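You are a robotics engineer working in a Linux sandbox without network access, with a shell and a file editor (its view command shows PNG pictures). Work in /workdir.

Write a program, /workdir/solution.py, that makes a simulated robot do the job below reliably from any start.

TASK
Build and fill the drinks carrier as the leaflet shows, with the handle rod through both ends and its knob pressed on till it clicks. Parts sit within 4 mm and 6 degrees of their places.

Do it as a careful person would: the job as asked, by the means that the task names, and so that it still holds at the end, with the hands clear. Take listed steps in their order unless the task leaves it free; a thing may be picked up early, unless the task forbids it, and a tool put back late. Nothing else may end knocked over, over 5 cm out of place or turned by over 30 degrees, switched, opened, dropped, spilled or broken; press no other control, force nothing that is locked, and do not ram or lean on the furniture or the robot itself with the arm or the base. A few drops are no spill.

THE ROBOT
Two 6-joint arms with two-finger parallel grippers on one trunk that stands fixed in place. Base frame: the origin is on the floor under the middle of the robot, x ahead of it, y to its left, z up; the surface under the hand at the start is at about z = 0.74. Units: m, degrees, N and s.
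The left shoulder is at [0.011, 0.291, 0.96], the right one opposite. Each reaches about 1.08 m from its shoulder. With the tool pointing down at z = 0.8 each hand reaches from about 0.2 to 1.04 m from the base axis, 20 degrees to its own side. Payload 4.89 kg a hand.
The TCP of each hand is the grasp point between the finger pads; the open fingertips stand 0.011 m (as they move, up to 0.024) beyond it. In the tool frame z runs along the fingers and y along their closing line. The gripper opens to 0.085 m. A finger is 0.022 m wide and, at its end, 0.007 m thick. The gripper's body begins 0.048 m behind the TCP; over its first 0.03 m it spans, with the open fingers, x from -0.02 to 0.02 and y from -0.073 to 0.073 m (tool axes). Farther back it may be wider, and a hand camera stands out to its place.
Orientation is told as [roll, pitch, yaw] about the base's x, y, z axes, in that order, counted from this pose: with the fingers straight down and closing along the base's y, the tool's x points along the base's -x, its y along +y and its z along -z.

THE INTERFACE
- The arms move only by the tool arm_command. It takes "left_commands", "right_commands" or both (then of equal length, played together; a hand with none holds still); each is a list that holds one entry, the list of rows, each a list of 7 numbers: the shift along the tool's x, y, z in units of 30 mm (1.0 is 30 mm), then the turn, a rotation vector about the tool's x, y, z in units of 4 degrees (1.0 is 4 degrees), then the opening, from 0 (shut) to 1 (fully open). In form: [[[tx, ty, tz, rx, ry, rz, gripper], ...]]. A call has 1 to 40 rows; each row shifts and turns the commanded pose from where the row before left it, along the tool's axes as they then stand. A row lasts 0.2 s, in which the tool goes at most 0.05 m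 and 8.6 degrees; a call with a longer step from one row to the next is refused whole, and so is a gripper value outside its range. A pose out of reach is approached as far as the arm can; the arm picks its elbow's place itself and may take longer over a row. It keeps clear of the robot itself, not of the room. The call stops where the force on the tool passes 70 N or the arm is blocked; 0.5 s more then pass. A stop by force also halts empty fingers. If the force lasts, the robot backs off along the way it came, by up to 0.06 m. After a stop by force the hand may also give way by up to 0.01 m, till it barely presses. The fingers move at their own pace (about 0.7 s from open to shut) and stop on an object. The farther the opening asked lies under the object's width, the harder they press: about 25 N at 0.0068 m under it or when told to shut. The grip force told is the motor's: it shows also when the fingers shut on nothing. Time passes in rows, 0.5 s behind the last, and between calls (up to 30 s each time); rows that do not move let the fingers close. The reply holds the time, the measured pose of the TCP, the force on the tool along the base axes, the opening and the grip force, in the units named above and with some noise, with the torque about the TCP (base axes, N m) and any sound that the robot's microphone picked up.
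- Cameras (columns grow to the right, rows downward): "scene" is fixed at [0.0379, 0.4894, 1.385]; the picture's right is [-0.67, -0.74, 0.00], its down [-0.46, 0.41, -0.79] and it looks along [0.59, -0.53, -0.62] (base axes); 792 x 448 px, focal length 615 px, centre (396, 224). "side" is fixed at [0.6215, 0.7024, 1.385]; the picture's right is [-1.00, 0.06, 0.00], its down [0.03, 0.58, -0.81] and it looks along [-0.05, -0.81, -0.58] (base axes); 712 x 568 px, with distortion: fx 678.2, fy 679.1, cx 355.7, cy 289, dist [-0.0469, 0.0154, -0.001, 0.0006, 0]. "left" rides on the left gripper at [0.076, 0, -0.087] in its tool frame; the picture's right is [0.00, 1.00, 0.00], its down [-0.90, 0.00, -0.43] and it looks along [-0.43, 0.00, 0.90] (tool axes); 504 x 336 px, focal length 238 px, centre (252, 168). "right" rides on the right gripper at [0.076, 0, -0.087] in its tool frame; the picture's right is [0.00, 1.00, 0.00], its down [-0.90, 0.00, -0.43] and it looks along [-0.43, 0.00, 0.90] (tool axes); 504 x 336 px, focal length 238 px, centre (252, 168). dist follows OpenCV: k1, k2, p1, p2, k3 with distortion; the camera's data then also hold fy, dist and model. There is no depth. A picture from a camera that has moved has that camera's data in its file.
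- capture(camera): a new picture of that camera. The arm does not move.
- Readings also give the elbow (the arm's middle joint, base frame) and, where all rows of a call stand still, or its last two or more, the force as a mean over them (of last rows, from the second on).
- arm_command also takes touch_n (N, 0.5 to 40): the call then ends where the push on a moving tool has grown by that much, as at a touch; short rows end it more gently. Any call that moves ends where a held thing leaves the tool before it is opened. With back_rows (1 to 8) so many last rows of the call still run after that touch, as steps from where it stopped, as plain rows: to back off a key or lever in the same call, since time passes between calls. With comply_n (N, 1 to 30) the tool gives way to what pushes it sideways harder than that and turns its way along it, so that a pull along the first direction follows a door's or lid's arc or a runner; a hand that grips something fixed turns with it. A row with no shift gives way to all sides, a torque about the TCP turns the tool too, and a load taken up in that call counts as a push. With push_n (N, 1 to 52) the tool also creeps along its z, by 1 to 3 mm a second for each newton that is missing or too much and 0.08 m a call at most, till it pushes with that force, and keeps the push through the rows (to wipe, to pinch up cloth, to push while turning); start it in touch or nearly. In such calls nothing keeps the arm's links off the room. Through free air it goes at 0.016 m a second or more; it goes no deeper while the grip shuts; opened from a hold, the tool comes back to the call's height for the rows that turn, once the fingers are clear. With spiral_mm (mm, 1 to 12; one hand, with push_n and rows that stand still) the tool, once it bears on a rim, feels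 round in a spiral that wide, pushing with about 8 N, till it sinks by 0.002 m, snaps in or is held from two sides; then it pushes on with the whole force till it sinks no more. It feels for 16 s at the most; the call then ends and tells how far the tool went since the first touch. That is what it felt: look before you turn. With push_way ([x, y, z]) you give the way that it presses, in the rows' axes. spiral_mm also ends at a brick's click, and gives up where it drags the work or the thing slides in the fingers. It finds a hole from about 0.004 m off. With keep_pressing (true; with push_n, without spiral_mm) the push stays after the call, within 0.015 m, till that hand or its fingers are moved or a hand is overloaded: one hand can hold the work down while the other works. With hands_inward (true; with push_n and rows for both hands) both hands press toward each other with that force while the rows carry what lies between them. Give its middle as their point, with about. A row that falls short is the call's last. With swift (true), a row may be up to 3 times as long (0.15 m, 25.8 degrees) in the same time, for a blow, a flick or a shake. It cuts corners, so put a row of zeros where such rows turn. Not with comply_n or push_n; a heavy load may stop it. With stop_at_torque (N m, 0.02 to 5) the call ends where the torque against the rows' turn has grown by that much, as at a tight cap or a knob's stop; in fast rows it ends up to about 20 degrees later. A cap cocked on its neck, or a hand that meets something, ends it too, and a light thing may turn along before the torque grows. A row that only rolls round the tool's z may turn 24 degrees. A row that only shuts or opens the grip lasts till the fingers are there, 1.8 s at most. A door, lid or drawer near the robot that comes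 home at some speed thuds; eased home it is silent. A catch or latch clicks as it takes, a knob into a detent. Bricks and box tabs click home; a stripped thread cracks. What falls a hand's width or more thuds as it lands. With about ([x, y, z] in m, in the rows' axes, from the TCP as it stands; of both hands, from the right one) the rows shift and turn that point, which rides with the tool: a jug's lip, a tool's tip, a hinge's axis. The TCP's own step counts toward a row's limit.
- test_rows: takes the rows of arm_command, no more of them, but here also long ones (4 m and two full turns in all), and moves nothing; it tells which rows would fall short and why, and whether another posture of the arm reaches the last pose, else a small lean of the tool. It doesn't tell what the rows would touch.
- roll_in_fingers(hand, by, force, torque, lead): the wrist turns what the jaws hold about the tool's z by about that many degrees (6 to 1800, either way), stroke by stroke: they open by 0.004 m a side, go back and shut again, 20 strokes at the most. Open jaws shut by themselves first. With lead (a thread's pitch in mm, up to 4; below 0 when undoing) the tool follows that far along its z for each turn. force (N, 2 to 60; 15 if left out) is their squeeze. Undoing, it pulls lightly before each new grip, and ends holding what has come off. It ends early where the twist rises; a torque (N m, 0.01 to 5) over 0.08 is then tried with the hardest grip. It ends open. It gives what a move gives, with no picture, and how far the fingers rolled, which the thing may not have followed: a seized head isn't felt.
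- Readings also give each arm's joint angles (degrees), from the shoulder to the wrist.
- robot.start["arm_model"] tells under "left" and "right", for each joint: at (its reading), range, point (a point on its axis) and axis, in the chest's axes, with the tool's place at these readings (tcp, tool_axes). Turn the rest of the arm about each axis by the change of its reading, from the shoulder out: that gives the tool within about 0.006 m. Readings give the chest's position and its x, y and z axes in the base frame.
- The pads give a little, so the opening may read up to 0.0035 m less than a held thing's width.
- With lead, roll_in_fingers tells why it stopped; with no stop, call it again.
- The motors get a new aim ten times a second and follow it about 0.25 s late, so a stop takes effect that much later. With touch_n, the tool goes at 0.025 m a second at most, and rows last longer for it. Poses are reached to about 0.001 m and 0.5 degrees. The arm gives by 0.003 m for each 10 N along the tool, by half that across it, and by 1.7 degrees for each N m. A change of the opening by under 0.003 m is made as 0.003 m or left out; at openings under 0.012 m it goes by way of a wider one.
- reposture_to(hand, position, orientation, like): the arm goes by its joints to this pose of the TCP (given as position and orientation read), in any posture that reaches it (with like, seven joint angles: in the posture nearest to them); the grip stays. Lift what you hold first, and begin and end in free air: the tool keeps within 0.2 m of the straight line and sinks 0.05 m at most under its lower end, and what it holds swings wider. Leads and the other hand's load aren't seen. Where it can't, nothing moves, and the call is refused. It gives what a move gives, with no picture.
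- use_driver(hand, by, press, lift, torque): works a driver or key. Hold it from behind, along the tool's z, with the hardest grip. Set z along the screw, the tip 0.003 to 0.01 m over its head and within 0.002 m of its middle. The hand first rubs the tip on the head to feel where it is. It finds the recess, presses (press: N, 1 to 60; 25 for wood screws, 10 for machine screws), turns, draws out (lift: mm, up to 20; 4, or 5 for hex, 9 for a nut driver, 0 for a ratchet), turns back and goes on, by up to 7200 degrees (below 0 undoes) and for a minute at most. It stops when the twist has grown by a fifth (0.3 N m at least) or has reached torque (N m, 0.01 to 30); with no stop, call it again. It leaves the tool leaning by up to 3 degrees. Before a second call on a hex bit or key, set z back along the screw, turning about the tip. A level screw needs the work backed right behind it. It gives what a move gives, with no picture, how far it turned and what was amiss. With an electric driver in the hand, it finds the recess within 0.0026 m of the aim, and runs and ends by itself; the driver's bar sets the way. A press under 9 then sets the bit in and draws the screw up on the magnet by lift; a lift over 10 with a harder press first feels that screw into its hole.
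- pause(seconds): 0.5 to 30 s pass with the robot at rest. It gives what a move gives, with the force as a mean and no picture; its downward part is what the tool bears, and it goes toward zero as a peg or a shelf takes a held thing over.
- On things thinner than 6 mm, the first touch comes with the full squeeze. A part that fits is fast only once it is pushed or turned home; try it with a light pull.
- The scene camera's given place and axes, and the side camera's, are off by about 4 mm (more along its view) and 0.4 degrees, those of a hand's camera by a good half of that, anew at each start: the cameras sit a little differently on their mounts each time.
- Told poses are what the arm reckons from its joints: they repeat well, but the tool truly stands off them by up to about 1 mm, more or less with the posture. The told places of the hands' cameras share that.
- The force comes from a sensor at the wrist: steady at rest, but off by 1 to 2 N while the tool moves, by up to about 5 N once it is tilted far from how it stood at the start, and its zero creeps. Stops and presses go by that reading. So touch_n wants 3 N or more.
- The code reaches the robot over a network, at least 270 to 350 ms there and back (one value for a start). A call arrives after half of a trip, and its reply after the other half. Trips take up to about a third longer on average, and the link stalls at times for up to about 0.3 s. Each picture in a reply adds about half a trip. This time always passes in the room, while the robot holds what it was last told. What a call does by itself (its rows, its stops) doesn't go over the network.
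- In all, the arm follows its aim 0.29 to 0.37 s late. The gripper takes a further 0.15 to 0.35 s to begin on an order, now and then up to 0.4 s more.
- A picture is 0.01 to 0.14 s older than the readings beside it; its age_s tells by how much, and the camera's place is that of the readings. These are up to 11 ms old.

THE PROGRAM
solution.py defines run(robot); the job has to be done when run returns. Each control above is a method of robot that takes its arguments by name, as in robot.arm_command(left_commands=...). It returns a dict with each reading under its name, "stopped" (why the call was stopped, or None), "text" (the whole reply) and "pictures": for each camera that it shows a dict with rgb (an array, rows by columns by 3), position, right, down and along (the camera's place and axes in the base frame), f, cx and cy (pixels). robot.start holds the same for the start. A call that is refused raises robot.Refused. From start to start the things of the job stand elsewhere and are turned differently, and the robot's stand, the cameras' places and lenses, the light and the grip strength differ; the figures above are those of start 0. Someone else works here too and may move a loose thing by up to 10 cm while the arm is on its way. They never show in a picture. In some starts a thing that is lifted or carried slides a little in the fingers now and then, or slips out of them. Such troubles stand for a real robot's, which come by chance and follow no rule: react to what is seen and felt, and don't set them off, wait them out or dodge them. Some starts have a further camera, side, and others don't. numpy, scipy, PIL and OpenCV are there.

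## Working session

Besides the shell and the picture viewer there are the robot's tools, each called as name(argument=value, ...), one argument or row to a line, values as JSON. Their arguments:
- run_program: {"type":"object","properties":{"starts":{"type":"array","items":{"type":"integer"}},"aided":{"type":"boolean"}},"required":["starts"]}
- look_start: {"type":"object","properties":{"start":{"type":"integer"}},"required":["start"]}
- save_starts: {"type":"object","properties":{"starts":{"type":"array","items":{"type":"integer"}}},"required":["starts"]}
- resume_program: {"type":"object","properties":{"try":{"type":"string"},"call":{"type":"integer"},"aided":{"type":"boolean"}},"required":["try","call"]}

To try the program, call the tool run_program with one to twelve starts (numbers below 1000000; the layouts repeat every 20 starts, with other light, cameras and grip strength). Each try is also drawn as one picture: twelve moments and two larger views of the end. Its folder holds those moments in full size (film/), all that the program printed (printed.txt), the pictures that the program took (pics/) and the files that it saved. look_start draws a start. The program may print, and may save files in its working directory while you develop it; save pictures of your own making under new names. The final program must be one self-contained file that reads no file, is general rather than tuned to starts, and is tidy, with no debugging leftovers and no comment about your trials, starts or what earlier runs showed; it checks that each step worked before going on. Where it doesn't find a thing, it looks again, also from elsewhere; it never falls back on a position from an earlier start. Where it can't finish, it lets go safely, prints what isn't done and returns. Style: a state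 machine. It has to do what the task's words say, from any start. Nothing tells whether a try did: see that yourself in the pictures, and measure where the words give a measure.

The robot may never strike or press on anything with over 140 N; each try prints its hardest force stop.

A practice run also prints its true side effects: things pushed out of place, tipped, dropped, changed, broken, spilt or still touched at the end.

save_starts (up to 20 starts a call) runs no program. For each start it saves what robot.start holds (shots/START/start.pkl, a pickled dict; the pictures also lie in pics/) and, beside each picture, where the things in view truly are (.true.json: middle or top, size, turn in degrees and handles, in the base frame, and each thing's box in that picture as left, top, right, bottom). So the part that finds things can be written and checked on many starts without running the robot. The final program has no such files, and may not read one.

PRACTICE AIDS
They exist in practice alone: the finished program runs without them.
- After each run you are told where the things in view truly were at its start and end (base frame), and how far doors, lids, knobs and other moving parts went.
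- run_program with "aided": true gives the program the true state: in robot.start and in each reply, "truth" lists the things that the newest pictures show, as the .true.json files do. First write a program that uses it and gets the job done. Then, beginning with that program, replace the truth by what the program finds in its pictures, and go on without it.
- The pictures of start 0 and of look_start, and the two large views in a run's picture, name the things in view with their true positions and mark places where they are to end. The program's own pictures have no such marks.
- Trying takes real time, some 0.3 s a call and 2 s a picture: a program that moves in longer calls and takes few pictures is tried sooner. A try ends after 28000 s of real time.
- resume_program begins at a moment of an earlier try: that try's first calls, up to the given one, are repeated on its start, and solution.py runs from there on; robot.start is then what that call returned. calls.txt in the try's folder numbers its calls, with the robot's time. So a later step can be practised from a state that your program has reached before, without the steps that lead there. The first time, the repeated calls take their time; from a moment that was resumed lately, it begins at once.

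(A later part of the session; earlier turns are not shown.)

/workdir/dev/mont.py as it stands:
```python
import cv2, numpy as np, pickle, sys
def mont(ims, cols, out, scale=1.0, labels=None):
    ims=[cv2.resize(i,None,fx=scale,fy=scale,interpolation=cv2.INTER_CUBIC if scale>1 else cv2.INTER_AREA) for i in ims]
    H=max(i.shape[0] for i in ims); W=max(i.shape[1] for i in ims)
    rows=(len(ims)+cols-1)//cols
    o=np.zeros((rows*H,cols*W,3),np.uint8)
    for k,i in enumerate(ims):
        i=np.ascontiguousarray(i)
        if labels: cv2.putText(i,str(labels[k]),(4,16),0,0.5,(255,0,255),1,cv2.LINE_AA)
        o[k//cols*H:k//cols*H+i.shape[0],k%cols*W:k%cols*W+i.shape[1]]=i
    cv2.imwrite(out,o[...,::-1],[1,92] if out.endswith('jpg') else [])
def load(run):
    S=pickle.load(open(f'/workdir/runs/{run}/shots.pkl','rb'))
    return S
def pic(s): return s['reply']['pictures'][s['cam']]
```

```bash
cd /workdir/dev; cat p5_cell.py dbg.py
```

```text
# ---------------------------------------------------------------- moving and looking

OVERHEAD = TABLE + 0.185
ARM_ROOM = 0.035
HELD = slack(8, 0.7, 8, 0.7, 8, 0.7)


class Trouble(Exception):
    """A step did not work; the message tells why."""


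class Workcell:
    """The two arms among the bodies."""

    def __init__(self, robot, bodies):
        self.robot, self.bodies = robot, bodies
        self.arms = [Arm(name, robot.start) for name in ("left", "right")]
        self.heard = ""

    def other(self, arm):
        return self.arms[arm is self.arms[0]]

    def known(self, *but):
        return [b for b in self.bodies if b.pose is not None and b not in but]

    def skin(self, arm, tool, gap, ignore=()):
        points = hand_shape(round(1000 * gap)).skin
        if arm.held and arm.held not in ignore:
            points = np.vstack([points, apply(arm.grip, arm.held.shape.skin)])
        return apply(tool, points)

    def clearance(self, arm, tool, gap, ignore=()):
        """How far the arm, with its hand and load, stays from the table and the bodies; -1 out of reach."""
        _, _, links, reaches = arm.posture(tool)
        if not reaches:
            return -1.0
        skin, spheres = self.skin(arm, tool, gap, ignore), link_points(links[:3])
        points, radii = np.vstack([skin, spheres[:, :3]]), np.append(np.zeros(len(skin)), spheres[:, 3] + 0.01)
        return min((points[:, 2] - radii).min() - TABLE,
                   *(b.shape.clearance(apply(inverse(b.pose), points), radii) for b in self.known(arm.held, *ignore)))

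    def spacing(self, arm, tool, beside=None):
        """How far the arm stays from the other one, whose tool stands where it is or at `beside`."""
        other = self.other(arm)
        tools = {arm: tool, other: other.pose if beside is None else beside}
        spheres = {a: link_points(a.posture(t)[2]) for a, t in tools.items()}
        a, b = spheres.values()
        gaps = [(np.linalg.norm(a[:, None, :3] - b[:, :3], axis=2) - a[:, None, 3] - b[:, 3]).min()]
        for one, two in ((arm, other), (other, arm)):
            skin = self.skin(one, tools[one], one.gap)[::3]
            points, radii = np.vstack([skin, spheres[one][:, :3]]), np.append(np.zeros(len(skin)), spheres[one][:, 3])
            gaps.append(hand_shape(round(1000 * two.gap)).clearance(apply(inverse(tools[two]), points), radii))
        return min(gaps)

    def play(self, ways, **options):
        """Runs arms along their ways, which are lists of poses. Returns why the robot stopped, or None."""
        count, stopped = max(map(len, ways.values())), None
        for first in range(0, count, 40):
            piece = {arm: (way + way[-1:] * count)[first:min(first + 40, count)] for arm, way in ways.items()}
            reply = self.robot.arm_command(**{f"{a.name}_commands": [a.rows(way)] for a, way in piece.items()}, **options)
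            stopped = reply["stopped"]
            self.heard += reply["text"]
            for arm in self.arms:
                arm.read(reply)
            for arm, way in piece.items():
                arm.aim = arm.pose if stopped else way[-1]
            for arm in self.arms:
                if arm.held and arm.gap < arm.held.width - 0.0045:
                    lost, arm.held = arm.held, None
                    raise Trouble(f"the {lost.name} slipped out of the fingers")
            if stopped:
                break
        return stopped

    def glide(self, ways):
        """A move through free air."""
        stopped = self.play({arm: way + way[-1:] for arm, way in ways.items()})
        for arm, way in ways.items():
            distance, angle = apart(arm.pose, way[-1])
            if distance > 0.0015 or angle > 0.7:
                arm.aim = arm.pose
            if stopped or distance > 0.012 or angle > 3:
                raise Trouble(f"the {arm.name} arm fell short ({stopped})")

    def move(self, arm, goal, step=0.02):
        self.glide({arm: arm.line(arm.aim, goal, step)})

    def settle(self, arm, goal):
        """Goes to a near goal and takes out what the readings show it to be missed by."""
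        self.move(arm, goal, 0.012)
        for _ in range(2):
            distance, angle = apart(arm.pose, goal)
            if distance > 0.0005 or angle > 0.25:
                arm.aim = arm.pose
                self.glide({arm: [goal]})

    def feel(self, arm, goal, step=0.0015, force=4):
        """Goes slowly toward the goal till the tool touches something. Returns why it stopped, or None."""
        return self.play({arm: arm.line(arm.aim, goal, step, 3)}, touch_n=force)

    def fingers(self, arm, opening):
        arm.opening = opening
        self.play({arm: [arm.aim]})

    def route(self, arm, goal):
        """A clear way up, across above everything loose, and down to the goal; None if there is none."""
        gap, step = max(arm.gap, arm.opening), 0.03 if arm.held else 0.045
        floor = max(at[2, 3] + max(0, OVERHEAD - self.skin(arm, at, gap)[:, 2].min()) for at in (arm.aim, goal))
        for height in np.arange(floor, max(floor, 1.22) + 0.01, 0.05):
            stops = [arm.aim] + [shifted(at, Z * (height - at[2, 3])) for at in (arm.aim, goal)] + [goal]
            legs = [arm.line(a, b, step) for a, b in zip(stops, stops[1:])]
            if all(self.spacing(arm, at) > ARM_ROOM - 0.015 and self.clearance(arm, at, gap) > least
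                   for leg, least in zip(legs, (-0.5, 0.014, 0.002)) for at in leg):
                return legs[0] + legs[0][-1:] + legs[1] + legs[1][-1:] + legs[2]
        return None

    def travel(self, arm, goal):
        way = self.route(arm, goal)
        if way is None:
            self.park(self.other(arm))
            way = self.route(arm, goal)
        if way is None:
            raise Trouble(f"there is no clear way for the {arm.name} arm")
        self.glide({arm: way})

    def park(self, arm):
        goal = tool_pose((0.4, 0.5 * arm.side, 1.12))
        if apart(arm.pose, goal)[0] > 0.01:
            way = self.route(arm, goal)
            if way is None:
                raise Trouble(f"the {arm.name} arm cannot get away")
            self.glide({arm: way})

    def make_room(self, arm, tools):
        if min(self.spacing(arm, tool) for tool in tools) < ARM_ROOM:
            self.park(self.other(arm))

    def snap(self, arm):
        return View(self.robot.capture(camera=arm.name)["pictures"][arm.name], arm, self.arms)

    def observe(self, arm, body, spread, axes, views=(), count=1):
        """Takes pictures from the free places that, with the given views, tell most about the body's pose."""
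        other, others = self.other(arm), self.known(body)
        marks = apply(inverse(axes) @ body.pose, body.shape.bounds)
        moves = np.vstack([np.hstack([np.eye(3), np.cross(mark, np.eye(3))]) for mark in marks])

        def information(sight):
            points, _, normals = sight.edges_of(body.shape, body.pose, others)
            rows = leverage(axes, points, sight.pulls(points, normals))
            return rows.T @ rows

        middle = apply(body.pose, body.shape.bounds.mean(0))
        options = [looking_at(middle, distance, yaw, pitch, 0.2) for distance in (0.24, 0.32)
                   for yaw in range(-180, 180, 30) for pitch in (-40, -20, 0, 20)]
        options = [(tool, information(Sight(arm, {arm: tool, other: other.pose}))) for tool in options
                   if self.skin(arm, tool, arm.gap)[:, 2].min() > TABLE + 0.15
                   and self.clearance(arm, tool, arm.gap) > 0.03 and self.spacing(arm, tool) > ARM_ROOM + 0.015]
        gathered, taken = np.diag(1 / spread ** 2) + sum(map(information, views)), []
        while options and len(taken) < count:
            options.sort(key=lambda o: -np.trace(moves @ np.linalg.inv(gathered + o[1]) @ moves.T)
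                         * (1 + apart(arm.aim, o[0])[1] / 180))
            tool, gain = options.pop()
            way = self.route(arm, tool)
            if way and self.in_reach(arm, way):
                self.glide({arm: way})
                taken.append(self.snap(arm))
                gathered = gathered + gain
        return list(views) + taken

    def in_reach(self, arm, way):
        """Asks the robot whether it would follow this way."""
        some = way[::-1][::len(way) // 40 + 1][::-1]
        return "every row is in reach" in self.robot.test_rows(**{f"{arm.name}_commands": [arm.rows(some)]})["text"]


# ================================================================ DEBUG (development only)
import pickle, time
np.set_printoptions(precision=1, suppress=True, linewidth=200)
_D = dict(n=0, calls=0, truth=None, fits=[], t=0, last={}, k=0)
def _mm(v): return np.round(np.asarray(v) * 1000, 1)
_LOG = open('log.txt', 'w', buffering=1)
_print = print
def print(*a): _print(*a); _log('PRINT', *a)
def _log(*a): _print(f"[{_D['calls']} {_D['t']:.0f}s]", *a, file=_LOG)
class _Robot:
    def __init__(s, r): s.r = r; s.start = r.start; s.Refused = r.Refused; s.seen(r.start)
    def seen(s, reply):
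        if reply.get('truth'):
            _D['truth'] = reply['truth']
            for t in reply['truth']:
                old = _D['last'].setdefault(t['name'], [])
                key = (*t['centre'], t['tilt'])
                if old and not any(np.abs(np.subtract(o, key)[:3]).max() < .0015 and abs(o[3] - key[3]) < 2 for o in old):
                    _log('      truth', t['name'], t['centre'], 'yaw', t['yaw'], 'tilt', t['tilt']); old.append(key)
                elif not old: old.append(key)
    def __getattr__(s, name):
        f = getattr(s.r, name)
        def call(**k):
            reply = f(**k); _D['calls'] += 1; _D['t'] = reply.get('time', _D['t']); s.seen(reply)
            if name == 'test_rows' and 'every row is in reach' not in reply['text']: _log('TEST', reply['text'][:300])
            if name == 'arm_command':
                h = 'left' if 'left_commands' in k else 'right'
                extra = [l for l in reply['text'].splitlines() if not l.startswith(('left_', 'right_', 'time', 'chest')) and 'joints allow' not in l]
                if reply['stopped'] or 'touch_n' in k or extra:
                    _log('  move', h, {a: b for a, b in k.items() if 'commands' not in a}, 'F', reply[h + '_ft_force'], 'gap', reply[h + '_finger_gap'], ' | '.join(extra)[:260])
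            return reply
        return call
_fit = fit
def fit(body, guess, views, others, *a, **k):
    f = _fit(body, guess, views, others, *a, **k)
    _D['fits'].append((body.name, guess, f, views, [(b.shape, b.pose) for b in others], body.shape))
    return f
def _centre(name, shape, at): return apply(at, shape.bounds.mean(0))
def _report(body):
    name, guess, f, views, others, shape = _D['fits'][-1]
    d = difference(guess, f.pose); txt = ''
    ts = [t for t in (_D['truth'] or []) if t['name'].endswith(name)]
    if ts:
        c = _centre(name, shape, f.pose); t = min(ts, key=lambda t: np.linalg.norm(c - t['centre']))
        txt = f"err {_mm(c - t['centre'])} tilt {t['tilt']}"
    _log(f"  fit#{_D['k']} {name} {f.support:.2f}/{f.count} moved {_mm(d[:3])} {np.degrees(d[3:])}", txt)
    ims = []
    for v in views:
        B = [Body('', s) for s, _ in others]
        for b, (_, p) in zip(B, others): b.pose = p
        im = cv2.resize((255 * (v.rgb / 255.) ** .75).astype(np.uint8), None, fx=1.25, fy=1.25, interpolation=cv2.INTER_CUBIC)
        P, uv, n = v.edges_of(shape, f.pose, B)
        if len(P):
            off, w = v.match(uv, n, 1.5)
            for p, ww, o in zip(uv, w, off):
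                cv2.circle(im, tuple(np.round(((p + .5) * 1.25 - .5) * 16).astype(int).tolist()), 12, (0, 0, 255) if ww > .2 and abs(o) < 1 else (255, 0, 255), -1, cv2.LINE_AA, 4)
        ims.append(im)
    cv2.imwrite(f"f{_D['k']:03d}.jpg", np.hstack(ims[-3:])[..., ::-1]); _D['k'] += 1
def _wrap(cls, name, before=None, after=None):
    f = getattr(cls, name)
    def g(self, *a, **k):
        if before: before(self, *a, **k)
        r = None
        try:
            r = f(self, *a, **k); return r
        finally:
            if after: after(self, r, *a, **k)
    g.__name__ = name
    setattr(cls, name, g)
_wrap(Job, 'find', after=lambda s, r, body, *a, **k: s.part and _D['fits'] and _report(body))
_wrap(Job, 'refit', after=lambda s, r, body, *a, **k: _report(body))
def _plan(s, r, part, *a):
    if r:
        t = part.pose @ r.grasp
        _log('  plan', r.arm.name, 'grasp', _mm(r.grasp[:3, 3]), np.degrees(r.arm.lean_and_yaw(t)), 'room', _mm(s.clearance(r.arm, t, part.opening, [part])), 'seat', _mm(r.seat[:3, 3]))
_wrap(Job, 'make_plan', after=_plan)
for _n in [n for n in 'survey calibrate choose fetch carry insert back_rod press release verify recover relocate finish give_up'.split() if hasattr(Job, n)]:
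    if _n != 'choose': _wrap(Job, _n, before=lambda s, n=_n: _log(n.upper(), s.part.name if s.part else '', f'cpu {time.process_time():.0f}'))
_run = run
def run(robot):
    _run(_Robot(robot))
```

```bash
cd /workdir/dev; cat p6_job.py show.py base.py t_plan.py
```

```text
# ---------------------------------------------------------------- the parts and their places

Entry = collections.namedtuple("Entry", "back yaw look")
Plan = collections.namedtuple("Plan", "arm grasp seat")
SEATED = Entry(0, 0, False)


class Part(Body):
    """A thing to be built in.

    turns: the poses in which it looks the same. grips: (tool pose in its frame, cost). seats: its possible
    poses in the carrier. entry: the stops on its way in, as a distance back from the seat along `way`.
    """

    def __init__(self, name, shape, colour, width, opening, turns, grips, seats, way, entry):
        super().__init__(name, shape, colour)
        self.width, self.opening, self.turns, self.grips = width, opening, turns, grips
        self.seats, self.way, self.entry = seats, way, entry
        self.seat = None
        self.tries = 0

    def before(self, seat, entry):
        return seat @ pose(-entry.back * self.way, turn(Z, entry.yaw))


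def rolls(step):
    return [spin(Z, angle) for angle in range(0, 360, step)]


def divider(name, half, slot_side, yaw, entry):
    grips = [(tool_pose((-offset, 0, 0.035), 0, pitch), 0.003 * abs(pitch) + 8 * abs(offset))
             for pitch in (0, -12, 12, 20, 28, 36) for offset in np.arange(-0.04, 0.041, 0.01)]
    return Part(name, divider_shape(half, slot_side), "wood", DIVIDER_THICKNESS, 0.015, rolls(180), grips,
                [upright(0, 0, FLOOR + DIVIDER_HEIGHT / 2, yaw)], -Z, entry)


def bottle(name, colour, diagonal):
    return Part(name, bottle_shape(), colour, 2 * CAP_RADIUS, 0.046, rolls(30),
                [(tool_pose((0, 0, BOTTLE_HEIGHT + 0.003)), 0)],
                [pose(k * CELL * [1, diagonal, 0] + FLOOR * Z) for k in (-1, 1)], -Z,
                [Entry(0.18, 0, True), Entry(0.07, 0, False)])


def axial(name, shape, along, above, offset, entry):
    """The rod or the knob; `offset` is its seat in the rod's frame."""
    grips = [(spin(Y, -90) @ tool_pose((along, 0, above), yaw), 0.002 * yaw) for yaw in (0, 180)]
    seats = [lying(-k * HALF_LENGTH, 0, HOLE_HEIGHT - 0.0003, 90 - 90 * k) @ offset for k in (-1, 1)]
    return Part(name, shape, "wood", 2 * KNOB_RADIUS, 0.042, rolls(15), grips, seats, Z, entry)


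KNOB_ON_ROD = pose(SHAFT * Z, turn(X, 180))


# ---------------------------------------------------------------- the job

class Job(Workcell):
    """The state machine: each state does one step, checks it and returns the next state."""

    def __init__(self, robot):
        self.carrier = Body("carrier", carrier_shape())
        self.leaflet = Body("leaflet", leaflet_shape(), "print")
        self.handle_board = Body("handle board", board_shape((-0.055, 0.05), 0.009, 0.028))
        self.knob_board = Body("knob board", board_shape((0.03,), 0.015, 0.025))
        self.short = divider("short divider", 0.064, 1, 90, [Entry(0.18, 0, True), Entry(0.055, 0, False)])
        self.long = divider("long divider", 0.0697, -1, 0,
                            [Entry(0.18, 15, True), Entry(0.072, 15, False), Entry(0.072, 0, False)])
        self.bottles = [bottle("zobo bottle", "red", 1) for _ in "ab"] + [bottle("kunu bottle", "yellow", -1) for _ in "ab"]
        self.rod = axial("handle rod", rod_shape(), -0.014, 0.006, np.eye(4),
                         [Entry(SHAFT + PEG + 0.02, 0, True), Entry(0.034, 0, True)])
        self.knob = axial("end knob", knob_shape(), -0.0125, 0.019, KNOB_ON_ROD, [Entry(PEG + 0.018, 0, True)])
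        self.parts = [self.short, self.long, *self.bottles, self.rod, self.knob]
        trunk = Body("trunk", trunk_shape())
        trunk.pose = np.eye(4)
        super().__init__(robot, [trunk, self.carrier, self.leaflet, self.handle_board, self.knob_board, *self.parts])
        self.part = self.plan = None

    # -------- finding things

    def find(self, body, views, rests, places, least=0.45, spread=STANDING):
        fits = [fit(body, guess, views, self.known(body), spread) for guess in search(body, views, rests, places)]
        taken = [b.pose[:3, 3] for b in self.known(body) if b.name == body.name]
        fits = [f for f in fits if f.support > least and all(np.linalg.norm(f.pose[:3, 3] - p) > 0.03 for p in taken)]
        if not fits:
            raise Trouble(f"the {body.name} is not to be seen")
        body.pose = max(fits, key=lambda f: f.support * f.count ** 0.25).pose

    def refit(self, body, views, spread=STANDING, axes=None, least=0.45):
        """Takes the body's pose from the views, if they show it about where it was."""
        found = fit(body, body.pose, views, self.known(body), spread, axes)
        if found.support < least or found.count < 20:
            raise Trouble(f"the {body.name} is not where it was")
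        body.pose = found.pose

    def refit_carrier(self, views):
        self.refit(self.carrier, views)
        for part in self.parts:
            if part.seat is not None:
                part.pose = self.carrier.pose @ part.seat

    # -------- planning

    def free_seats(self, part):
        if part is self.knob:
            return [self.rod.seat @ KNOB_ON_ROD]
        taken = [p.seat[:3, 3] for p in self.parts if p.seat is not None and p.name == part.name]
        return [s for s in part.seats if all(np.linalg.norm(s[:3, 3] - t) > 0.02 for t in taken)]

    def awkwardness(self, arm, tool):
        lean = np.degrees(np.arccos(np.clip(-tool[2, 2], -1, 1)))
        if lean > 62:
            return np.inf
        return 0.003 * lean + 0.0005 * abs(arm.posture(tool)[1]) + 0.5 * (0.6 - arm.side * tool[1, 3])

    def tightness(self, arm, tools, gaps, ignore):
        """A cost that grows as the hand comes near to things at these tool poses."""
        room = FAR
        for tool, gap in itertools.product(tools, gaps):
            room = min(room, self.clearance(arm, tool, gap, ignore))
            if room <= 0:
                return np.inf
        return max(0, 1 - room / 0.007)

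    def backing(self, arm, beside):
        """The cost and the tool pose for shut fingers behind the rod's head, with the other tool at `beside`."""
        rod = self.carrier.pose @ self.rod.seat
        tools = [rod @ roll @ spin(Y, -90) @ tool_pose((-HEAD - 0.011, 0, 0.01), yaw) for roll in rolls(15) for yaw in (0, 180)]
        for cost, tool in sorted(((self.awkwardness(arm, tool), tool) for tool in tools), key=lambda c: c[0]):
            away = shifted(tool, -0.02 * rod[:3, 2])
            if cost < np.inf and self.tightness(arm, (tool, away), (0,), [self.rod]) == 0 \
                    and min(self.spacing(arm, t, b) for t in (tool, away) for b in beside) > ARM_ROOM + 0.015:
                return cost, tool
        return np.inf, None

    def make_plan(self, part, arms):
        """The arm, the grasp and the seat that suit each other best; a part in the hand keeps its grip."""
        holder = next((arm for arm in arms if arm.held is part), None)
        grips = [(inverse(holder.grip), 0)] if holder else part.grips
        seats = [seat @ t for seat in self.free_seats(part) for t in part.turns]
        gaps = part.opening, part.width

        @functools.cache
        def pick_cost(arm, i, j):
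            tool = part.pose @ part.turns[j] @ grips[i][0]
            return 0 if holder else self.tightness(arm, [shifted(tool, Z * up) for up in (0, 0.02, 0.05, 0.1)], gaps, [part])

        @functools.cache
        def seat_cost(arm, i, k):
            tools = [part.before(self.carrier.pose @ seats[k], entry) @ grips[i][0] for entry in [SEATED] + part.entry]
            cost = self.tightness(arm, tools, gaps, [part])
            return cost + (self.backing(self.other(arm), tools)[0] if part is self.knob and cost < np.inf else 0)

        options = []
        for arm, (i, (grip, cost)) in itertools.product(arms, enumerate(grips)):
            picks = [0] if holder else [self.awkwardness(arm, part.pose @ t @ grip) for t in part.turns]
            places = [self.awkwardness(arm, self.carrier.pose @ seat @ grip) for seat in seats]
            options += [(cost + a + b, arm, i, j, k) for j, a in enumerate(picks) for k, b in enumerate(places)]
        least, plan = np.inf, None
        for cost, arm, i, j, k in sorted(options, key=lambda option: option[0]):
            if cost >= least:
                break
            cost += pick_cost(arm, i, j)
            if cost < least and cost + seat_cost(arm, i, k) < least:
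                least, plan = cost + seat_cost(arm, i, k), Plan(arm, part.turns[j] @ grips[i][0], seats[k])
        if plan is None:
            raise Trouble(f"no grip suits the {part.name}")
        return plan

    # -------- states

    def survey(self):
        views = []
        self.glide({arm: arm.line(arm.aim, shifted(arm.aim, Z * max(0, 1.15 - arm.aim[2, 3])), 0.045) for arm in self.arms})
        for x, y, pitch in ((0.52, 0.22, 25), (0.45, 0.2, -5)):
            self.glide({arm: arm.line(arm.aim, tool_pose((x, y * arm.side, 1.2), 0, pitch), 0.045) for arm in self.arms})
            views += [self.snap(arm) for arm in self.arms]
        level = [upright(0, 0, TABLE, yaw) for yaw in range(-30, 31, 3)]
        self.find(self.handle_board, views, level, grid((0.5, 0.25), 0.22, 0.24, 0.008))
        self.find(self.knob_board, views, level, grid((0.5, -0.25), 0.22, 0.24, 0.008))
        self.find(self.carrier, views, [upright(0, 0, TABLE, yaw) for yaw in range(0, 180, 6)], grid((0.5, 0), 0.22, 0.25, 0.008))
        self.find(self.leaflet, views, level, grid((0.7, 0.15), 0.2, 0.35, 0.008))
        self.short.pose = self.knob_board.pose @ upright(0.11, 0, BOARD_TOP + DIVIDER_HEIGHT / 2, 90)
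        self.long.pose = self.handle_board.pose @ upright(0.11, 0, BOARD_TOP + DIVIDER_HEIGHT / 2, 90)
        self.rod.pose = self.handle_board.pose @ lying(-0.1, 0.078, 0.031, -90)
        self.knob.pose = self.knob_board.pose @ lying(-0.1, 0.041, 0.031, 90)
        for part in self.bottles:
            self.find(part, views, [pose((0, 0, TABLE + BOARD_TOP))], grid((0.5, 0), 0.3, 0.58, 0.005))
        return self.calibrate

    def calibrate(self):
        """Each hand looks at the carrier from around it, to learn how its camera sits and how the arms differ."""
        middle = apply(self.carrier.pose, 0.085 * Z)
        for arm in self.arms:
            self.park(self.other(arm))
            views = []
            for yaw, pitch, distance in ((-110, 20, 0.26), (-20, -8, 0.27), (70, 20, 0.26), (0, 12, 0.34)):
                way = self.route(arm, looking_at(middle, distance, yaw * arm.side, pitch, 0.15))
                if way and self.in_reach(arm, way):
                    self.glide({arm: way})
                    views.append(self.snap(arm))
            others = self.known(self.carrier)
            found = fit(self.carrier, self.carrier.pose, views, others, slide=14, calibrate=[arm])
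            found = fit(self.carrier, found.pose, views, others, slack(10, 10, 1, 0.1, 0.1, 5), slide=0, calibrate=[arm])
            if found.support < 0.6 or len(views) < 3:
                raise Trouble("the cameras could not be matched with the carrier")
            if arm is self.arms[0]:
                self.carrier.pose = shifted(found.pose, Z * (TABLE - found.pose[2, 3]))
            arm.camera_offset = (self.carrier.pose - found.pose)[:3, 3]
            arm.tool_offset = arm.camera_offset + np.mean([(v.told - v.tool @ CAMERA)[:3, 3] for v in views], axis=0)
            arm.aim = arm.pose
        return self.choose

    def choose(self):
        self.part = next((part for part in self.parts if part.seat is None), None)
        return self.fetch if self.part else self.finish

    def fetch(self):
        part = self.part
        arm, grasp, _ = self.make_plan(part, self.arms)
        tool = part.pose @ grasp
        arm.opening = FULL_GAP
        self.make_room(arm, [tool])
        self.travel(arm, shifted(tool, Z * (OVERHEAD + 0.025 - tool[2, 3])))
        views = [self.snap(arm)]
        self.refit(part, views)
        self.plan = self.make_plan(part, [arm])
        arm.opening = part.opening
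        self.travel(arm, shifted(part.pose @ self.plan.grasp, 0.04 * Z))
        self.refit(part, views + [self.snap(arm)])
        tool = part.pose @ self.plan.grasp
        self.settle(arm, shifted(tool, 0.035 * Z))
        if self.feel(arm, tool, 0.003):
            raise Trouble(f"the fingers met something at the {part.name}")
        self.fingers(arm, 0)
        if not -0.004 < arm.gap - part.width < 0.002:
            raise Trouble(f"the fingers missed the {part.name}")
        arm.held, arm.grip = part, inverse(self.plan.grasp)
        self.move(arm, shifted(tool, 0.04 * Z), 0.008)
        return self.carry

    def aim_for(self, entry):
        return self.part.before(self.carrier.pose @ self.plan.seat, entry) @ inverse(self.plan.arm.grip)

    def shortfall(self):
        return -apply(inverse(self.carrier.pose @ self.plan.seat), self.part.pose[:3, 3]) @ self.part.way

    def carry(self):
        part, arm = self.part, self.plan.arm
        self.make_room(arm, [self.aim_for(entry) for entry in part.entry])
        self.travel(arm, self.aim_for(part.entry[0]))
        for entry in part.entry:
            if entry is not part.entry[0] and self.feel(arm, self.aim_for(entry), 0.004):
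                raise Trouble(f"the {part.name} met something on its way in")
            if entry.look:
                views = self.observe(self.other(arm), part, HELD, arm.pose, [self.snap(arm)])
                self.refit_carrier(views)
                self.refit(part, views, HELD, arm.pose)
                arm.grip = inverse(arm.pose) @ part.pose
                self.make_room(arm, [self.aim_for(e) for e in part.entry + [SEATED]])
                self.settle(arm, self.aim_for(entry))
        return self.back_rod if part is self.knob else self.insert

    def insert(self):
        part, arm = self.part, self.plan.arm
        self.settle(arm, self.aim_for(part.entry[-1]))
        self.feel(arm, self.aim_for(Entry(0 if part is self.rod else -0.002, 0, False)))
        if self.shortfall() > 0.0025:
            raise Trouble(f"the {part.name} stuck {1000 * self.shortfall():.0f} mm short of its seat")
        return self.release

    def back_rod(self):
        arm = self.other(self.plan.arm)
        tool = self.backing(arm, [self.plan.arm.pose, self.aim_for(SEATED)])[1]
        if tool is None:
            raise Trouble("no hand can get behind the rod")
        self.fingers(arm, 0)
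        away = shifted(tool, -0.015 * self.rod.pose[:3, 2])
        self.travel(arm, away)
        self.settle(arm, away)
        self.feel(arm, tool, 0.001)
        return self.press

    def press(self):
        arm = self.plan.arm
        backer, axis = self.other(arm), self.rod.pose[:3, 2]
        self.feel(arm, self.aim_for(SEATED), 0.001)
        self.heard = ""
        for _ in range(10):
            print("short", self.shortfall(), arm.force, backer.force, arm.force @ axis, backer.force @ axis)
            if "click" in self.heard or arm.force @ axis > 35:
                break
            self.play({arm: [shifted(arm.aim, -0.001 * axis)] * 3, backer: [shifted(backer.aim, 0.0005 * axis)] * 3})
        self.play({a: [shifted(a.pose, k * 0.001 * axis)] * 2 for a, k in ((arm, 1), (backer, -1))})
        self.move(backer, shifted(backer.aim, -0.015 * axis))
        return self.release

    def release(self):
        part, (arm, _, seat) = self.part, self.plan
        arm.held = None
        self.fingers(arm, part.opening)
        self.move(arm, shifted(arm.pose, Z * max(0.08, OVERHEAD + 0.04 - arm.pose[2, 3])), 0.015)
        self.fingers(arm, FULL_GAP)
        part.seat = seat
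        views = [self.snap(arm)]
        self.refit_carrier(views)
        self.refit(part, views, slack(3, 3, 3, 3, 3, 3))
        return self.choose

    def recover(self):
        part = self.part
        if part is None or any(arm.held for arm in self.arms):
            return None
        part.tries += 1
        if part.tries > 3:
            return None
        arm = min(self.arms, key=lambda a: np.linalg.norm(a.pose[:3, 3] - part.pose[:3, 3]))
        self.fingers(arm, part.opening)
        self.move(arm, shifted(arm.pose, Z * max(0, 1.05 - arm.pose[2, 3])))
        self.fingers(arm, FULL_GAP)
        views = [self.snap(arm)]
        self.move(arm, shifted(arm.pose, Z * 0.1))
        views += [self.snap(arm)]
        rests = [upright(0, 0, TABLE + BOARD_TOP + DIVIDER_HEIGHT / 2, yaw) for yaw in range(0, 180, 5)] if "divider" in part.name \
            else [pose((0, 0, TABLE + BOARD_TOP))] if "bottle" in part.name else [lying(0, 0, TABLE + 0.031, yaw) for yaw in range(0, 360, 5)]
        self.find(part, views, rests, grid(part.pose[:3, 3], 0.12, 0.12, 0.004), 0.6)
        return self.fetch

    def finish(self):
        for arm in self.arms:
            self.park(arm)
        return None


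def run(robot):
    job = Job(robot)
    state = job.survey
    while state:
        try:
            state = state()
        except Trouble as trouble:
            print(trouble)
            state = None if state == job.recover else job.recover
import sys,glob; sys.path.insert(0,'/workdir/dev')
from mont import *
# show.py run  n n n ... : fit overlays, split into single views
run=glob.glob(f'/workdir/runs/{sys.argv[1]}')[0]; ims=[]; L=[]
for n in sys.argv[2:]:
    if n.startswith('p'):
        for f in sorted(glob.glob(f'{run}/pics/{int(n[1:]):03d}_*.png')): ims.append(cv2.resize((255*(cv2.imread(f)[...,::-1]/255.)**.75).astype(np.uint8),(630,420))); L.append(f.split('/')[-1])
        continue
    n,_,only=n.partition(':')
    im=cv2.imread(f'{run}/f{int(n):03d}.jpg')[...,::-1]
    for i,k in enumerate(range(0,im.shape[1],630)):
        if not only or str(i) in only: ims.append(im[:,k:k+630]); L.append(n)
mont(ims,min(3,len(ims)) if len(ims)!=4 else 2,'/workdir/tmp/a.jpg',1.0 if len(ims)<7 else .85,L)
import sys,time,json; sys.path.insert(0,'/workdir/dev')
for _f in ('p1_geom','p2_models','p4_arm','p3_vision','p5_cell','p6_job'): exec(compile(open(f'/workdir/dev/{_f}.py').read(),_f,'exec'))
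from mont import *
np.set_printoptions(precision=3,suppress=True,linewidth=200)
def setup(s):
    S=load(f'00{5 if s<10 else 6}_start{s}'); st=pickle.load(open(f'/workdir/shots/{s}/start.pkl','rb'))
    arms={h:Arm(h,st) for h in('left','right')}; V=[]
    for x in S:
        for h in arms: arms[h].reading=x['tools'][h]
        V.append(View(pic(x),arms[x['cam']],list(arms.values())))
    T={}
    for x in S:
        for t in x['reply']['truth']: T.setdefault(t['name'],{})[tuple(t['centre'])]=t
    return arms,V,{k:list(v.values()) for k,v in T.items()}
def draw(v,items,others=(),scale=1.0,gamma=.75):
    im=cv2.resize((255*(v.rgb/255.)**gamma).astype(np.uint8),None,fx=scale,fy=scale,interpolation=cv2.INTER_CUBIC)
    for shape,at in items:
        P,uv,n=v.edges_of(shape,at,others)
        if not len(P): continue
        off,w=v.match(uv,n,1.5)
        for p,ww,o in zip(uv,w,off): cv2.circle(im,tuple(np.round(((p+.5)*scale-.5)*16).astype(int).tolist()),12,(0,0,255) if ww>.2 and abs(o)<1 else (255,0,255),-1,cv2.LINE_AA,4)
    return im
from base import *
class R: pass
def job_of(s):
    r=R(); r.start=pickle.load(open(f'/workdir/shots/{s}/start.pkl','rb')); j=Job(r)
    S=load(f'00{5 if s<10 else 6}_start{s}'); T={}
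    for x in S:
        for t in x['reply']['truth']: T.setdefault(t['name'],{})[tuple(t['centre'])]=t
    T={k:list(v.values()) for k,v in T.items()}
    up=lambda t,dy,z=TABLE: upright(*t['centre'][:2],z,t['yaw']+dy)
    j.carrier.pose=up(T['drinks carrier'][0],0); j.leaflet.pose=up(T['carrier leaflet'][0],90)@pose((-.0965,0,0))
    j.handle_board.pose=up(T['handle board'][0],90); j.knob_board.pose=up(T['knob board'][0],90)
    j.short.pose=up(T['short divider'][0],0,.7785); j.long.pose=up(T['long divider'][0],0,.7785)
    for b,t in zip(j.bottles,T['zobo bottle']+T['kunu bottle']): b.pose=up(t,0,.7485)
    j.rod.pose=j.handle_board.pose @ lying(-0.1, 0.078, 0.031, -90); j.knob.pose=j.knob_board.pose @ lying(-0.1, 0.041, 0.031, 90)
    return j
if __name__=='__main__':
  for s in map(int,sys.argv[1:]):
    j=job_of(s); txt=''; t0=time.time()
    for p in j.parts:
        try: pl=j.make_plan(p,j.arms)
        except Trouble as e: txt+=f' | {e}'; p.seat=p.seats[0]; p.pose=j.carrier.pose@p.seat; continue
        a=pl.arm; t=p.pose@pl.grasp; r1=min(j.clearance(a,shifted(t,Z*u),g,[p]) for u in(0,.02,.05) for g in(p.opening,p.width))
        G=min((tt@pl.grasp for tt in p.turns),key=lambda g:min(np.abs(g-gg).max() for gg,_ in p.grips))
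        at=j.carrier.pose@pl.seat; r2=min(j.clearance(a,x@G,p.opening,[p]) for x in [at]+[p.before(at,e) for e in p.entry])
        lean=np.degrees(np.arccos(min(1,-(at@G)[2,2])))
        if p not in j.bottles or min(r1,r2)<.008: txt+=f' | {p.name[:5]} {a.name[0]} {r1*1000:.0f}/{r2*1000:.0f} o{G[0,3]*1000:.0f} l{lean:.0f}'
        p.seat=pl.seat; p.pose=at
    print(s,txt,f'{time.time()-t0:.0f}s')
```

View /workdir/start0/pics/000_side.png

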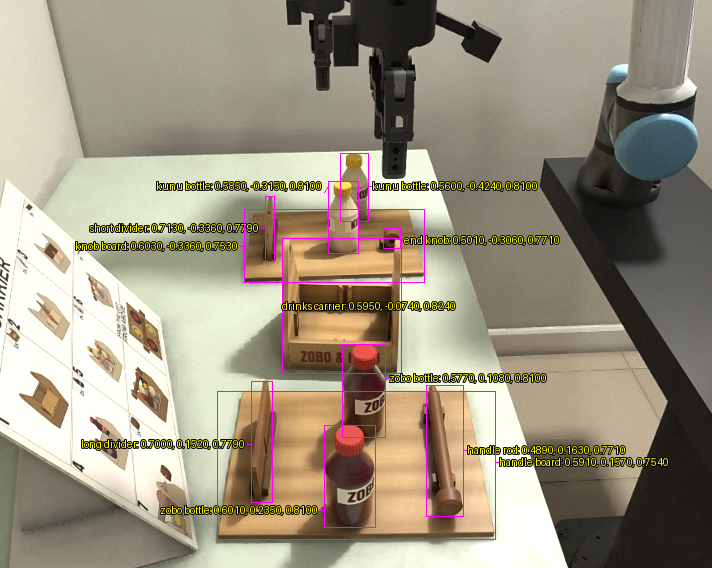

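```bash
cd /workdir/runs; ls; cat 00*_start8/log.txt 2>/dev/null | tail -60; ls 009_start8 008_start8 2>/dev/null
```

```text
002_start8
003_start8
004_start8
005_start0
005_start1
005_start2
005_start3
005_start4
005_start5
005_start6
005_start7
005_start8
005_start9
006_start10
006_start11
006_start12
006_start13
006_start14
006_start15
006_start16
006_start17
006_start18
006_start19
007_start8
008_start8
009_start1
009_start12
009_start3
009_start6
[0 0s]       truth zobo bottle [0.466, 0.25, 0.81] yaw -37.0 tilt 0
[0 0s]       truth kunu bottle [0.478, -0.315, 0.81] yaw 29.0 tilt 0
[0 0s] SURVEY  cpu 0
[7 7s] CALIBRATE  cpu 10
[33 74s] FETCH short divider cpu 13
[33 74s]   plan right grasp [-0.  0. 35.] [ 0.  -0.   0.  93.2] room 28.8 seat [ 0.   0.  36.5]
[35 82s]   fit#0 short divider 0.92/172 moved [ 2.5 -0.3  0. ] [ 0.  -0.   0.3] err [0.1 1.3 0. ] tilt 0
[35 82s]   plan right grasp [-0.  0. 35.] [ 0.  -0.   0.  93.5] room 28.8 seat [ 0.   0.  36.5]
[37 86s]   fit#1 short divider 0.93/327 moved [-0.4 -0.1 -0. ] [-0.   0.  -0.1] err [0.2 1.  0. ] tilt 0
[41 94s]   move right {'touch_n': 4} F [-0.6, 0.6, 0.8] gap 0.0145 
[43 98s]       truth short divider [0.611, -0.25, 0.779] yaw -87.0 tilt 0
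[43 98s]   move right {} F [-0.5, -0.1, -0.5] gap 0.0 stopped in row 7 (right hand): the held thing left the tool; the commanded pose is now the measured one
[43 98s] PRINT the short divider slipped out of the fingers
[43 98s] RECOVER short divider cpu 14
[49 107s]   fit#2 short divider 0.54/339 moved [ 1.2 -1.9  0. ] [-0.   0.   1.6] err [18.4  4.6 -0.5] tilt 0
[49 107s] FETCH short divider cpu 15
[49 107s]   plan right grasp [-0.  0. 35.] [ 0.  -0.   0.  93.6] room 28.3 seat [ 0.   0.  36.5]
[51 112s]   fit#3 short divider 0.92/172 moved [-2.1 -0.2  0. ] [-0.   0.  -0.2] err [ 0.4  1.8 -0.5] tilt 0
[51 112s]   plan right grasp [-0.  0. 35.] [ 0.  -0.   0.  93.4] room 28.3 seat [ 0.   0.  36.5]
[53 117s]   fit#4 short divider 0.92/327 moved [-0.5  0.2 -0. ] [-0.  -0.   0.1] err [ 0.2  1.3 -0.5] tilt 0
[55 122s]   move right {'touch_n': 4} F [-0.3, 0.4, 0.2] gap 0.0151 
[57 126s]       truth short divider [0.611, -0.25, 0.819] yaw -86.0 tilt 0
[57 126s] CARRY short divider cpu 17
[58 130s]       truth short divider [0.554, -0.104, 0.808] yaw -64.0 tilt 76
[58 130s]   move right {} F [-0.3, 0.7, -0.2] gap 0.0 heard: thud | stopped in row 15 (right hand): the held thing left the tool; the commanded pose is now the measured one
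[58 130s] PRINT the short divider slipped out of the fingers
[58 130s] RECOVER short divider cpu 17
[59 132s]       truth short divider [0.475, -0.098, 0.743] yaw -11.0 tilt 90
[64 138s]   fit#5 short divider 0.71/260 moved [18.8  0.3  0. ] [ 0.  -0.   0.8] err [69.3 37.1 35.5] tilt 90
[64 138s] FETCH short divider cpu 18
[64 138s] PRINT no grip suits the short divider
[64 138s] RECOVER short divider cpu 20
[70 150s]   fit#6 short divider 0.50/347 moved [ 3.5 -5.1  0. ] [0.  0.  1.5] err [69.7 44.7 35.5] tilt 90
[70 150s] FETCH short divider cpu 21
[70 150s]   plan right grasp [-30.   0.  35.] [-0.  -0.   0.   0.6] room 2.7 seat [ 0.   0.  36.5]
[72 160s]   fit#7 short divider 0.77/117 moved [-13.4   1.    0. ] [ 0.  -0.   0.5] err [63.8 37.6 35.5] tilt 90
[72 160s] PRINT no grip suits the short divider
[72 160s] RECOVER short divider cpu 24
008_start8:
calls.txt
f000.jpg
f001.jpg
f002.jpg
f003.jpg
f004.jpg
f005.jpg
f006.jpg
f007.jpg
film
film.png
log.txt
pics
printed.txt
solution.py
```

```bash
cd /workdir/runs; for s in 3 12 6; do echo == $s; cat 009_start$s/log.txt | cut -c1-230 | tail -45; done
```

```text
== 3
[60 146s] FETCH long divider cpu 15
[60 146s]   plan left grasp [-30.   0.  35.] [-20.    2.2   0.   84. ] room 8.9 seat [ 0.   0.  36.5]
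[62 157s]   fit#6 long divider 0.85/162 moved [1.  1.3 0. ] [ 0.  -0.   0.3] err [-0.6  0.1 -0.1] tilt 0
[62 157s]   plan left grasp [-30.   0.  35.] [-20.    2.1   0.   84.3] room 8.0 seat [ 0.   0.  36.5]
[64 163s]   fit#7 long divider 0.85/272 moved [ 0.1 -0.1  0. ] [ 0.  -0.   0.1] err [-0.5  0.2 -0.1] tilt 0
[68 171s]   move left {'touch_n': 4} F [-0.1, -1.1, -0.2] gap 0.0148 
[70 176s]       truth long divider [0.615, 0.269, 0.819] yaw -95.0 tilt 0
[70 176s] CARRY long divider cpu 18
[72 189s]       truth long divider [0.565, 0.03, 0.957] yaw 135.0 tilt 0
[76 195s]   fit#8 carrier 0.85/702 moved [-0.1 -0.1 -0.1] [-0.   0.   0.1] err [-1.5 -0.8  0.5] tilt 0
[76 195s]   fit#9 long divider 0.75/240 moved [-0.1  0.9 -1.3] [ 1.1 -0.   0.1] err [ 0.1  0.6 -0.6] tilt 0
[78 202s]       truth long divider [0.564, 0.028, 0.957] yaw 135.0 tilt 1
[81 212s]       truth long divider [0.565, 0.029, 0.85] yaw 135.0 tilt 1
[81 212s]   move left {'touch_n': 4} F [-1.9, 0.9, 0.7] gap 0.006 
[82 214s]   move left {'touch_n': 4} F [-1.3, 0.4, -0.1] gap 0.006 
[82 214s] INSERT long divider cpu 20
[86 228s]       truth long divider [0.563, 0.029, 0.79] yaw 120.0 tilt 1
[86 228s]   move left {'touch_n': 4} F [-1.3, 1.0, 0.8] gap 0.006 
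[87 231s]       truth drinks carrier [0.563, 0.029, 0.824] yaw 120.0 tilt 0
[87 231s]       truth short divider [0.563, 0.029, 0.778] yaw -150.0 tilt 0
[87 231s]       truth long divider [0.563, 0.029, 0.778] yaw 120.0 tilt 1
[87 231s]   move left {'touch_n': 4} F [-0.7, 1.3, 2.2] gap 0.006 stopped in row 10 (left hand): the force on the tool changed by as much as was asked; the commanded pose now lies on the row's line, as far along as the tool got
[87 231s] RELEASE long divider cpu 20
[91 238s]   fit#10 carrier 0.85/476 moved [-0.3  1.7  0. ] [0.  0.  0.2] err [-0.9 -0.9  0.5] tilt 0
[91 238s]   fit#11 long divider 0.82/126 moved [0.1 0.2 0.2] [ 0.1  0.1 -0.1] err [ 0.3 -0.8 -1.3] tilt 1
[91 238s] FETCH zobo bottle cpu 20
[91 238s]   plan left grasp [  0.    0.  124.5] [-0.  0.  0. -0.] room 24.6 seat [37.  34.   6.5]
[93 243s]   fit#12 zobo bottle 0.67/124 moved [-0.6  0.2 -0.1] [-0.  0.  0.] err [-0.9 -1.2 -0.8] tilt 0
[93 243s]   plan left grasp [  0.    0.  124.5] [-0.  0.  0. -0.] room 24.5 seat [37.  34.   6.5]
[95 247s]   fit#13 zobo bottle 0.67/248 moved [ 0.1 -0.  -0.1] [-0.  0. -0.] err [-0.8 -1.2 -0.9] tilt 0
[99 256s]   move left {'touch_n': 4} F [-0.6, 0.9, 0.2] gap 0.0464 
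[101 260s]       truth zobo bottle [0.511, 0.231, 0.85] yaw -96.0 tilt 0
[101 260s] CARRY zobo bottle cpu 21
[102 265s]       truth zobo bottle [0.515, 0.044, 0.982] yaw -158.0 tilt 0
[106 271s]   fit#14 carrier 0.80/691 moved [0.3 0.6 0.2] [-0.   0.  -0.1] err [-1.6 -1.   0.8] tilt 0
[106 271s]   fit#15 zobo bottle 0.59/224 moved [-1.5  0.5 -0.9] [ 0.2  0.1 -0. ] err [-1.2  1.1  4.7] tilt 0
[109 282s]       truth zobo bottle [0.514, 0.042, 0.874] yaw -158.0 tilt 0
[109 282s]   move left {'touch_n': 4} F [-0.3, 0.6, -1.5] gap 0.0296 
[109 282s] INSERT zobo bottle cpu 22
[113 295s]       truth zobo bottle [0.514, 0.042, 0.813] yaw -158.0 tilt 0
[113 295s]   move left {'touch_n': 4} F [-0.5, 1.0, -1.8] gap 0.0296 
[114 297s]       truth zobo bottle [0.514, 0.042, 0.809] yaw -158.0 tilt 0
[114 297s]   move left {'touch_n': 4} F [-0.7, 0.6, -2.2] gap 0.0296 stopped in row 6 (left hand): the force on the tool changed by as much as was asked; the commanded pose now lies on the row's line, as far along as the tool got
[114 297s] PRINT the zobo bottle stuck 6 mm short of its seat
[114 297s] RECOVER zobo bottle cpu 22
== 12
[0 0s]       truth zobo bottle [0.522, 0.329, 0.81] yaw 176.0 tilt 0
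[0 0s]       truth kunu bottle [0.522, -0.189, 0.81] yaw -110.0 tilt 0
[0 0s] SURVEY  cpu 0
[7 7s] CALIBRATE  cpu 8
[33 72s] FETCH short divider cpu 11
[33 72s]   plan right grasp [-0.  0. 35.] [-0.  0.  0. 93.] room 15.7 seat [ 0.   0.  36.5]
[35 79s]   fit#0 short divider 0.84/169 moved [4.5 0.9 0. ] [ 0.  -0.   0.1] err [-0.3  1.8 -0.9] tilt 0
[35 79s]   plan right grasp [-0.  0. 35.] [-0.   0.   0.  93.1] room 14.8 seat [ 0.   0.  36.5]
[37 84s]   fit#1 short divider 0.83/316 moved [-0.4  0.2  0. ] [ 0.   0.  -0.1] err [-0.5  1.4 -0.9] tilt 0
[41 92s]   move right {'touch_n': 4} F [0.2, 0.0, 0.5] gap 0.0148 
[43 95s]       truth short divider [0.59, -0.141, 0.819] yaw -87.0 tilt 0
[43 95s] CARRY short divider cpu 12
[44 101s]       truth short divider [0.491, 0.116, 0.956] yaw 179.0 tilt 1
[48 107s]   fit#2 carrier 0.82/884 moved [ 0.3 -0.   0.1] [-0.1 -0.   0.1] err [-0.2  0.7  0.6] tilt 0
[48 107s]   fit#3 short divider 0.68/227 moved [-0.6  0.1 -1.6] [-0.2 -0.8 -0.1] err [-0.1  0.8  0.7] tilt 1
[52 119s]       truth short divider [0.492, 0.118, 0.826] yaw 179.0 tilt 1
[52 119s]   move right {'touch_n': 4} F [-0.1, 0.3, -0.2] gap 0.006 
[52 119s] INSERT short divider cpu 13
[54 122s]       truth short divider [0.49, 0.117, 0.826] yaw 179.0 tilt 1
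[56 131s]       truth short divider [0.49, 0.118, 0.779] yaw 180.0 tilt 1
[56 131s]   move right {'touch_n': 4} F [-0.2, 0.7, 0.8] gap 0.006 stopped in row 35 (right hand): the force on the tool changed by as much as was asked; the commanded pose now lies on the row's line, as far along as the tool got
[56 131s] PRINT the short divider stuck 8 mm short of its seat
[56 131s] RECOVER short divider cpu 13
== 6
[0 0s]       truth zobo bottle [0.509, 0.251, 0.81] yaw -141.0 tilt 0
[0 0s]       truth kunu bottle [0.489, -0.331, 0.81] yaw 10.0 tilt 0
[0 0s] SURVEY  cpu 0
[7 7s] CALIBRATE  cpu 9
[33 73s] FETCH short divider cpu 11
[33 73s]   plan right grasp [ 0. -0. 35.] [ -0.1  -0.    0.  -80.3] room 15.9 seat [ 0.   0.  36.5]
[35 80s]   fit#0 short divider 0.93/168 moved [ 1.8 -0.7  0. ] [ 0.  -0.  -0.2] err [-0.9 -0.2 -0.2] tilt 0
[35 80s]   plan right grasp [ 0. -0. 35.] [ -0.1  -0.    0.  -80.5] room 14.3 seat [ 0.   0.  36.5]
[37 85s]   fit#1 short divider 0.92/327 moved [0.4 0.1 0. ] [ 0. -0.  0.] err [-1.1  0.2 -0.2] tilt 0
[41 93s]   move right {'touch_n': 4} F [-0.2, -0.2, 0.1] gap 0.0148 
[43 96s]       truth short divider [0.595, -0.244, 0.819] yaw -81.0 tilt 0
[43 96s] CARRY short divider cpu 13
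[43 96s] PRINT there is no clear way for the right arm
[43 96s] RECOVER short divider cpu 14
```

```bash
cd /workdir/runs; for r in 007_start8; do cat $r/log.txt | cut -c1-200; cat $r/calls.txt | sed -n 38,50p | cut -c1-300; done; sed -n 38,62p 008_start8/calls.txt | cut -c1-250
```

```text
38 96.4 s arm_command
39 97.8 s arm_command
40 99.2 s arm_command
41 102.6 s arm_command
42 104.1 s arm_command
43 106.5 s arm_command
44 108.3 s arm_command
38 88.1 s arm_command
39 89.6 s arm_command
40 90.9 s arm_command
41 94.3 s arm_command
42 95.8 s arm_command
43 97.8 s arm_command
44 99.4 s arm_command
45 102.6 s arm_command
46 104.5 s arm_command
47 104.9 s capture
48 107.2 s arm_command
49 107.6 s capture
50 112.5 s arm_command
51 112.8 s capture
52 116.9 s arm_command
53 117.2 s capture
54 118.8 s arm_command
55 122.2 s arm_command
56 123.8 s arm_command
57 126.2 s arm_command
58 130.0 s arm_command
59 131.5 s arm_command
60 133.3 s arm_command
61 135.4 s arm_command
62 135.7 s capturecat: 007_start8/log.txt: No such file or directory
```

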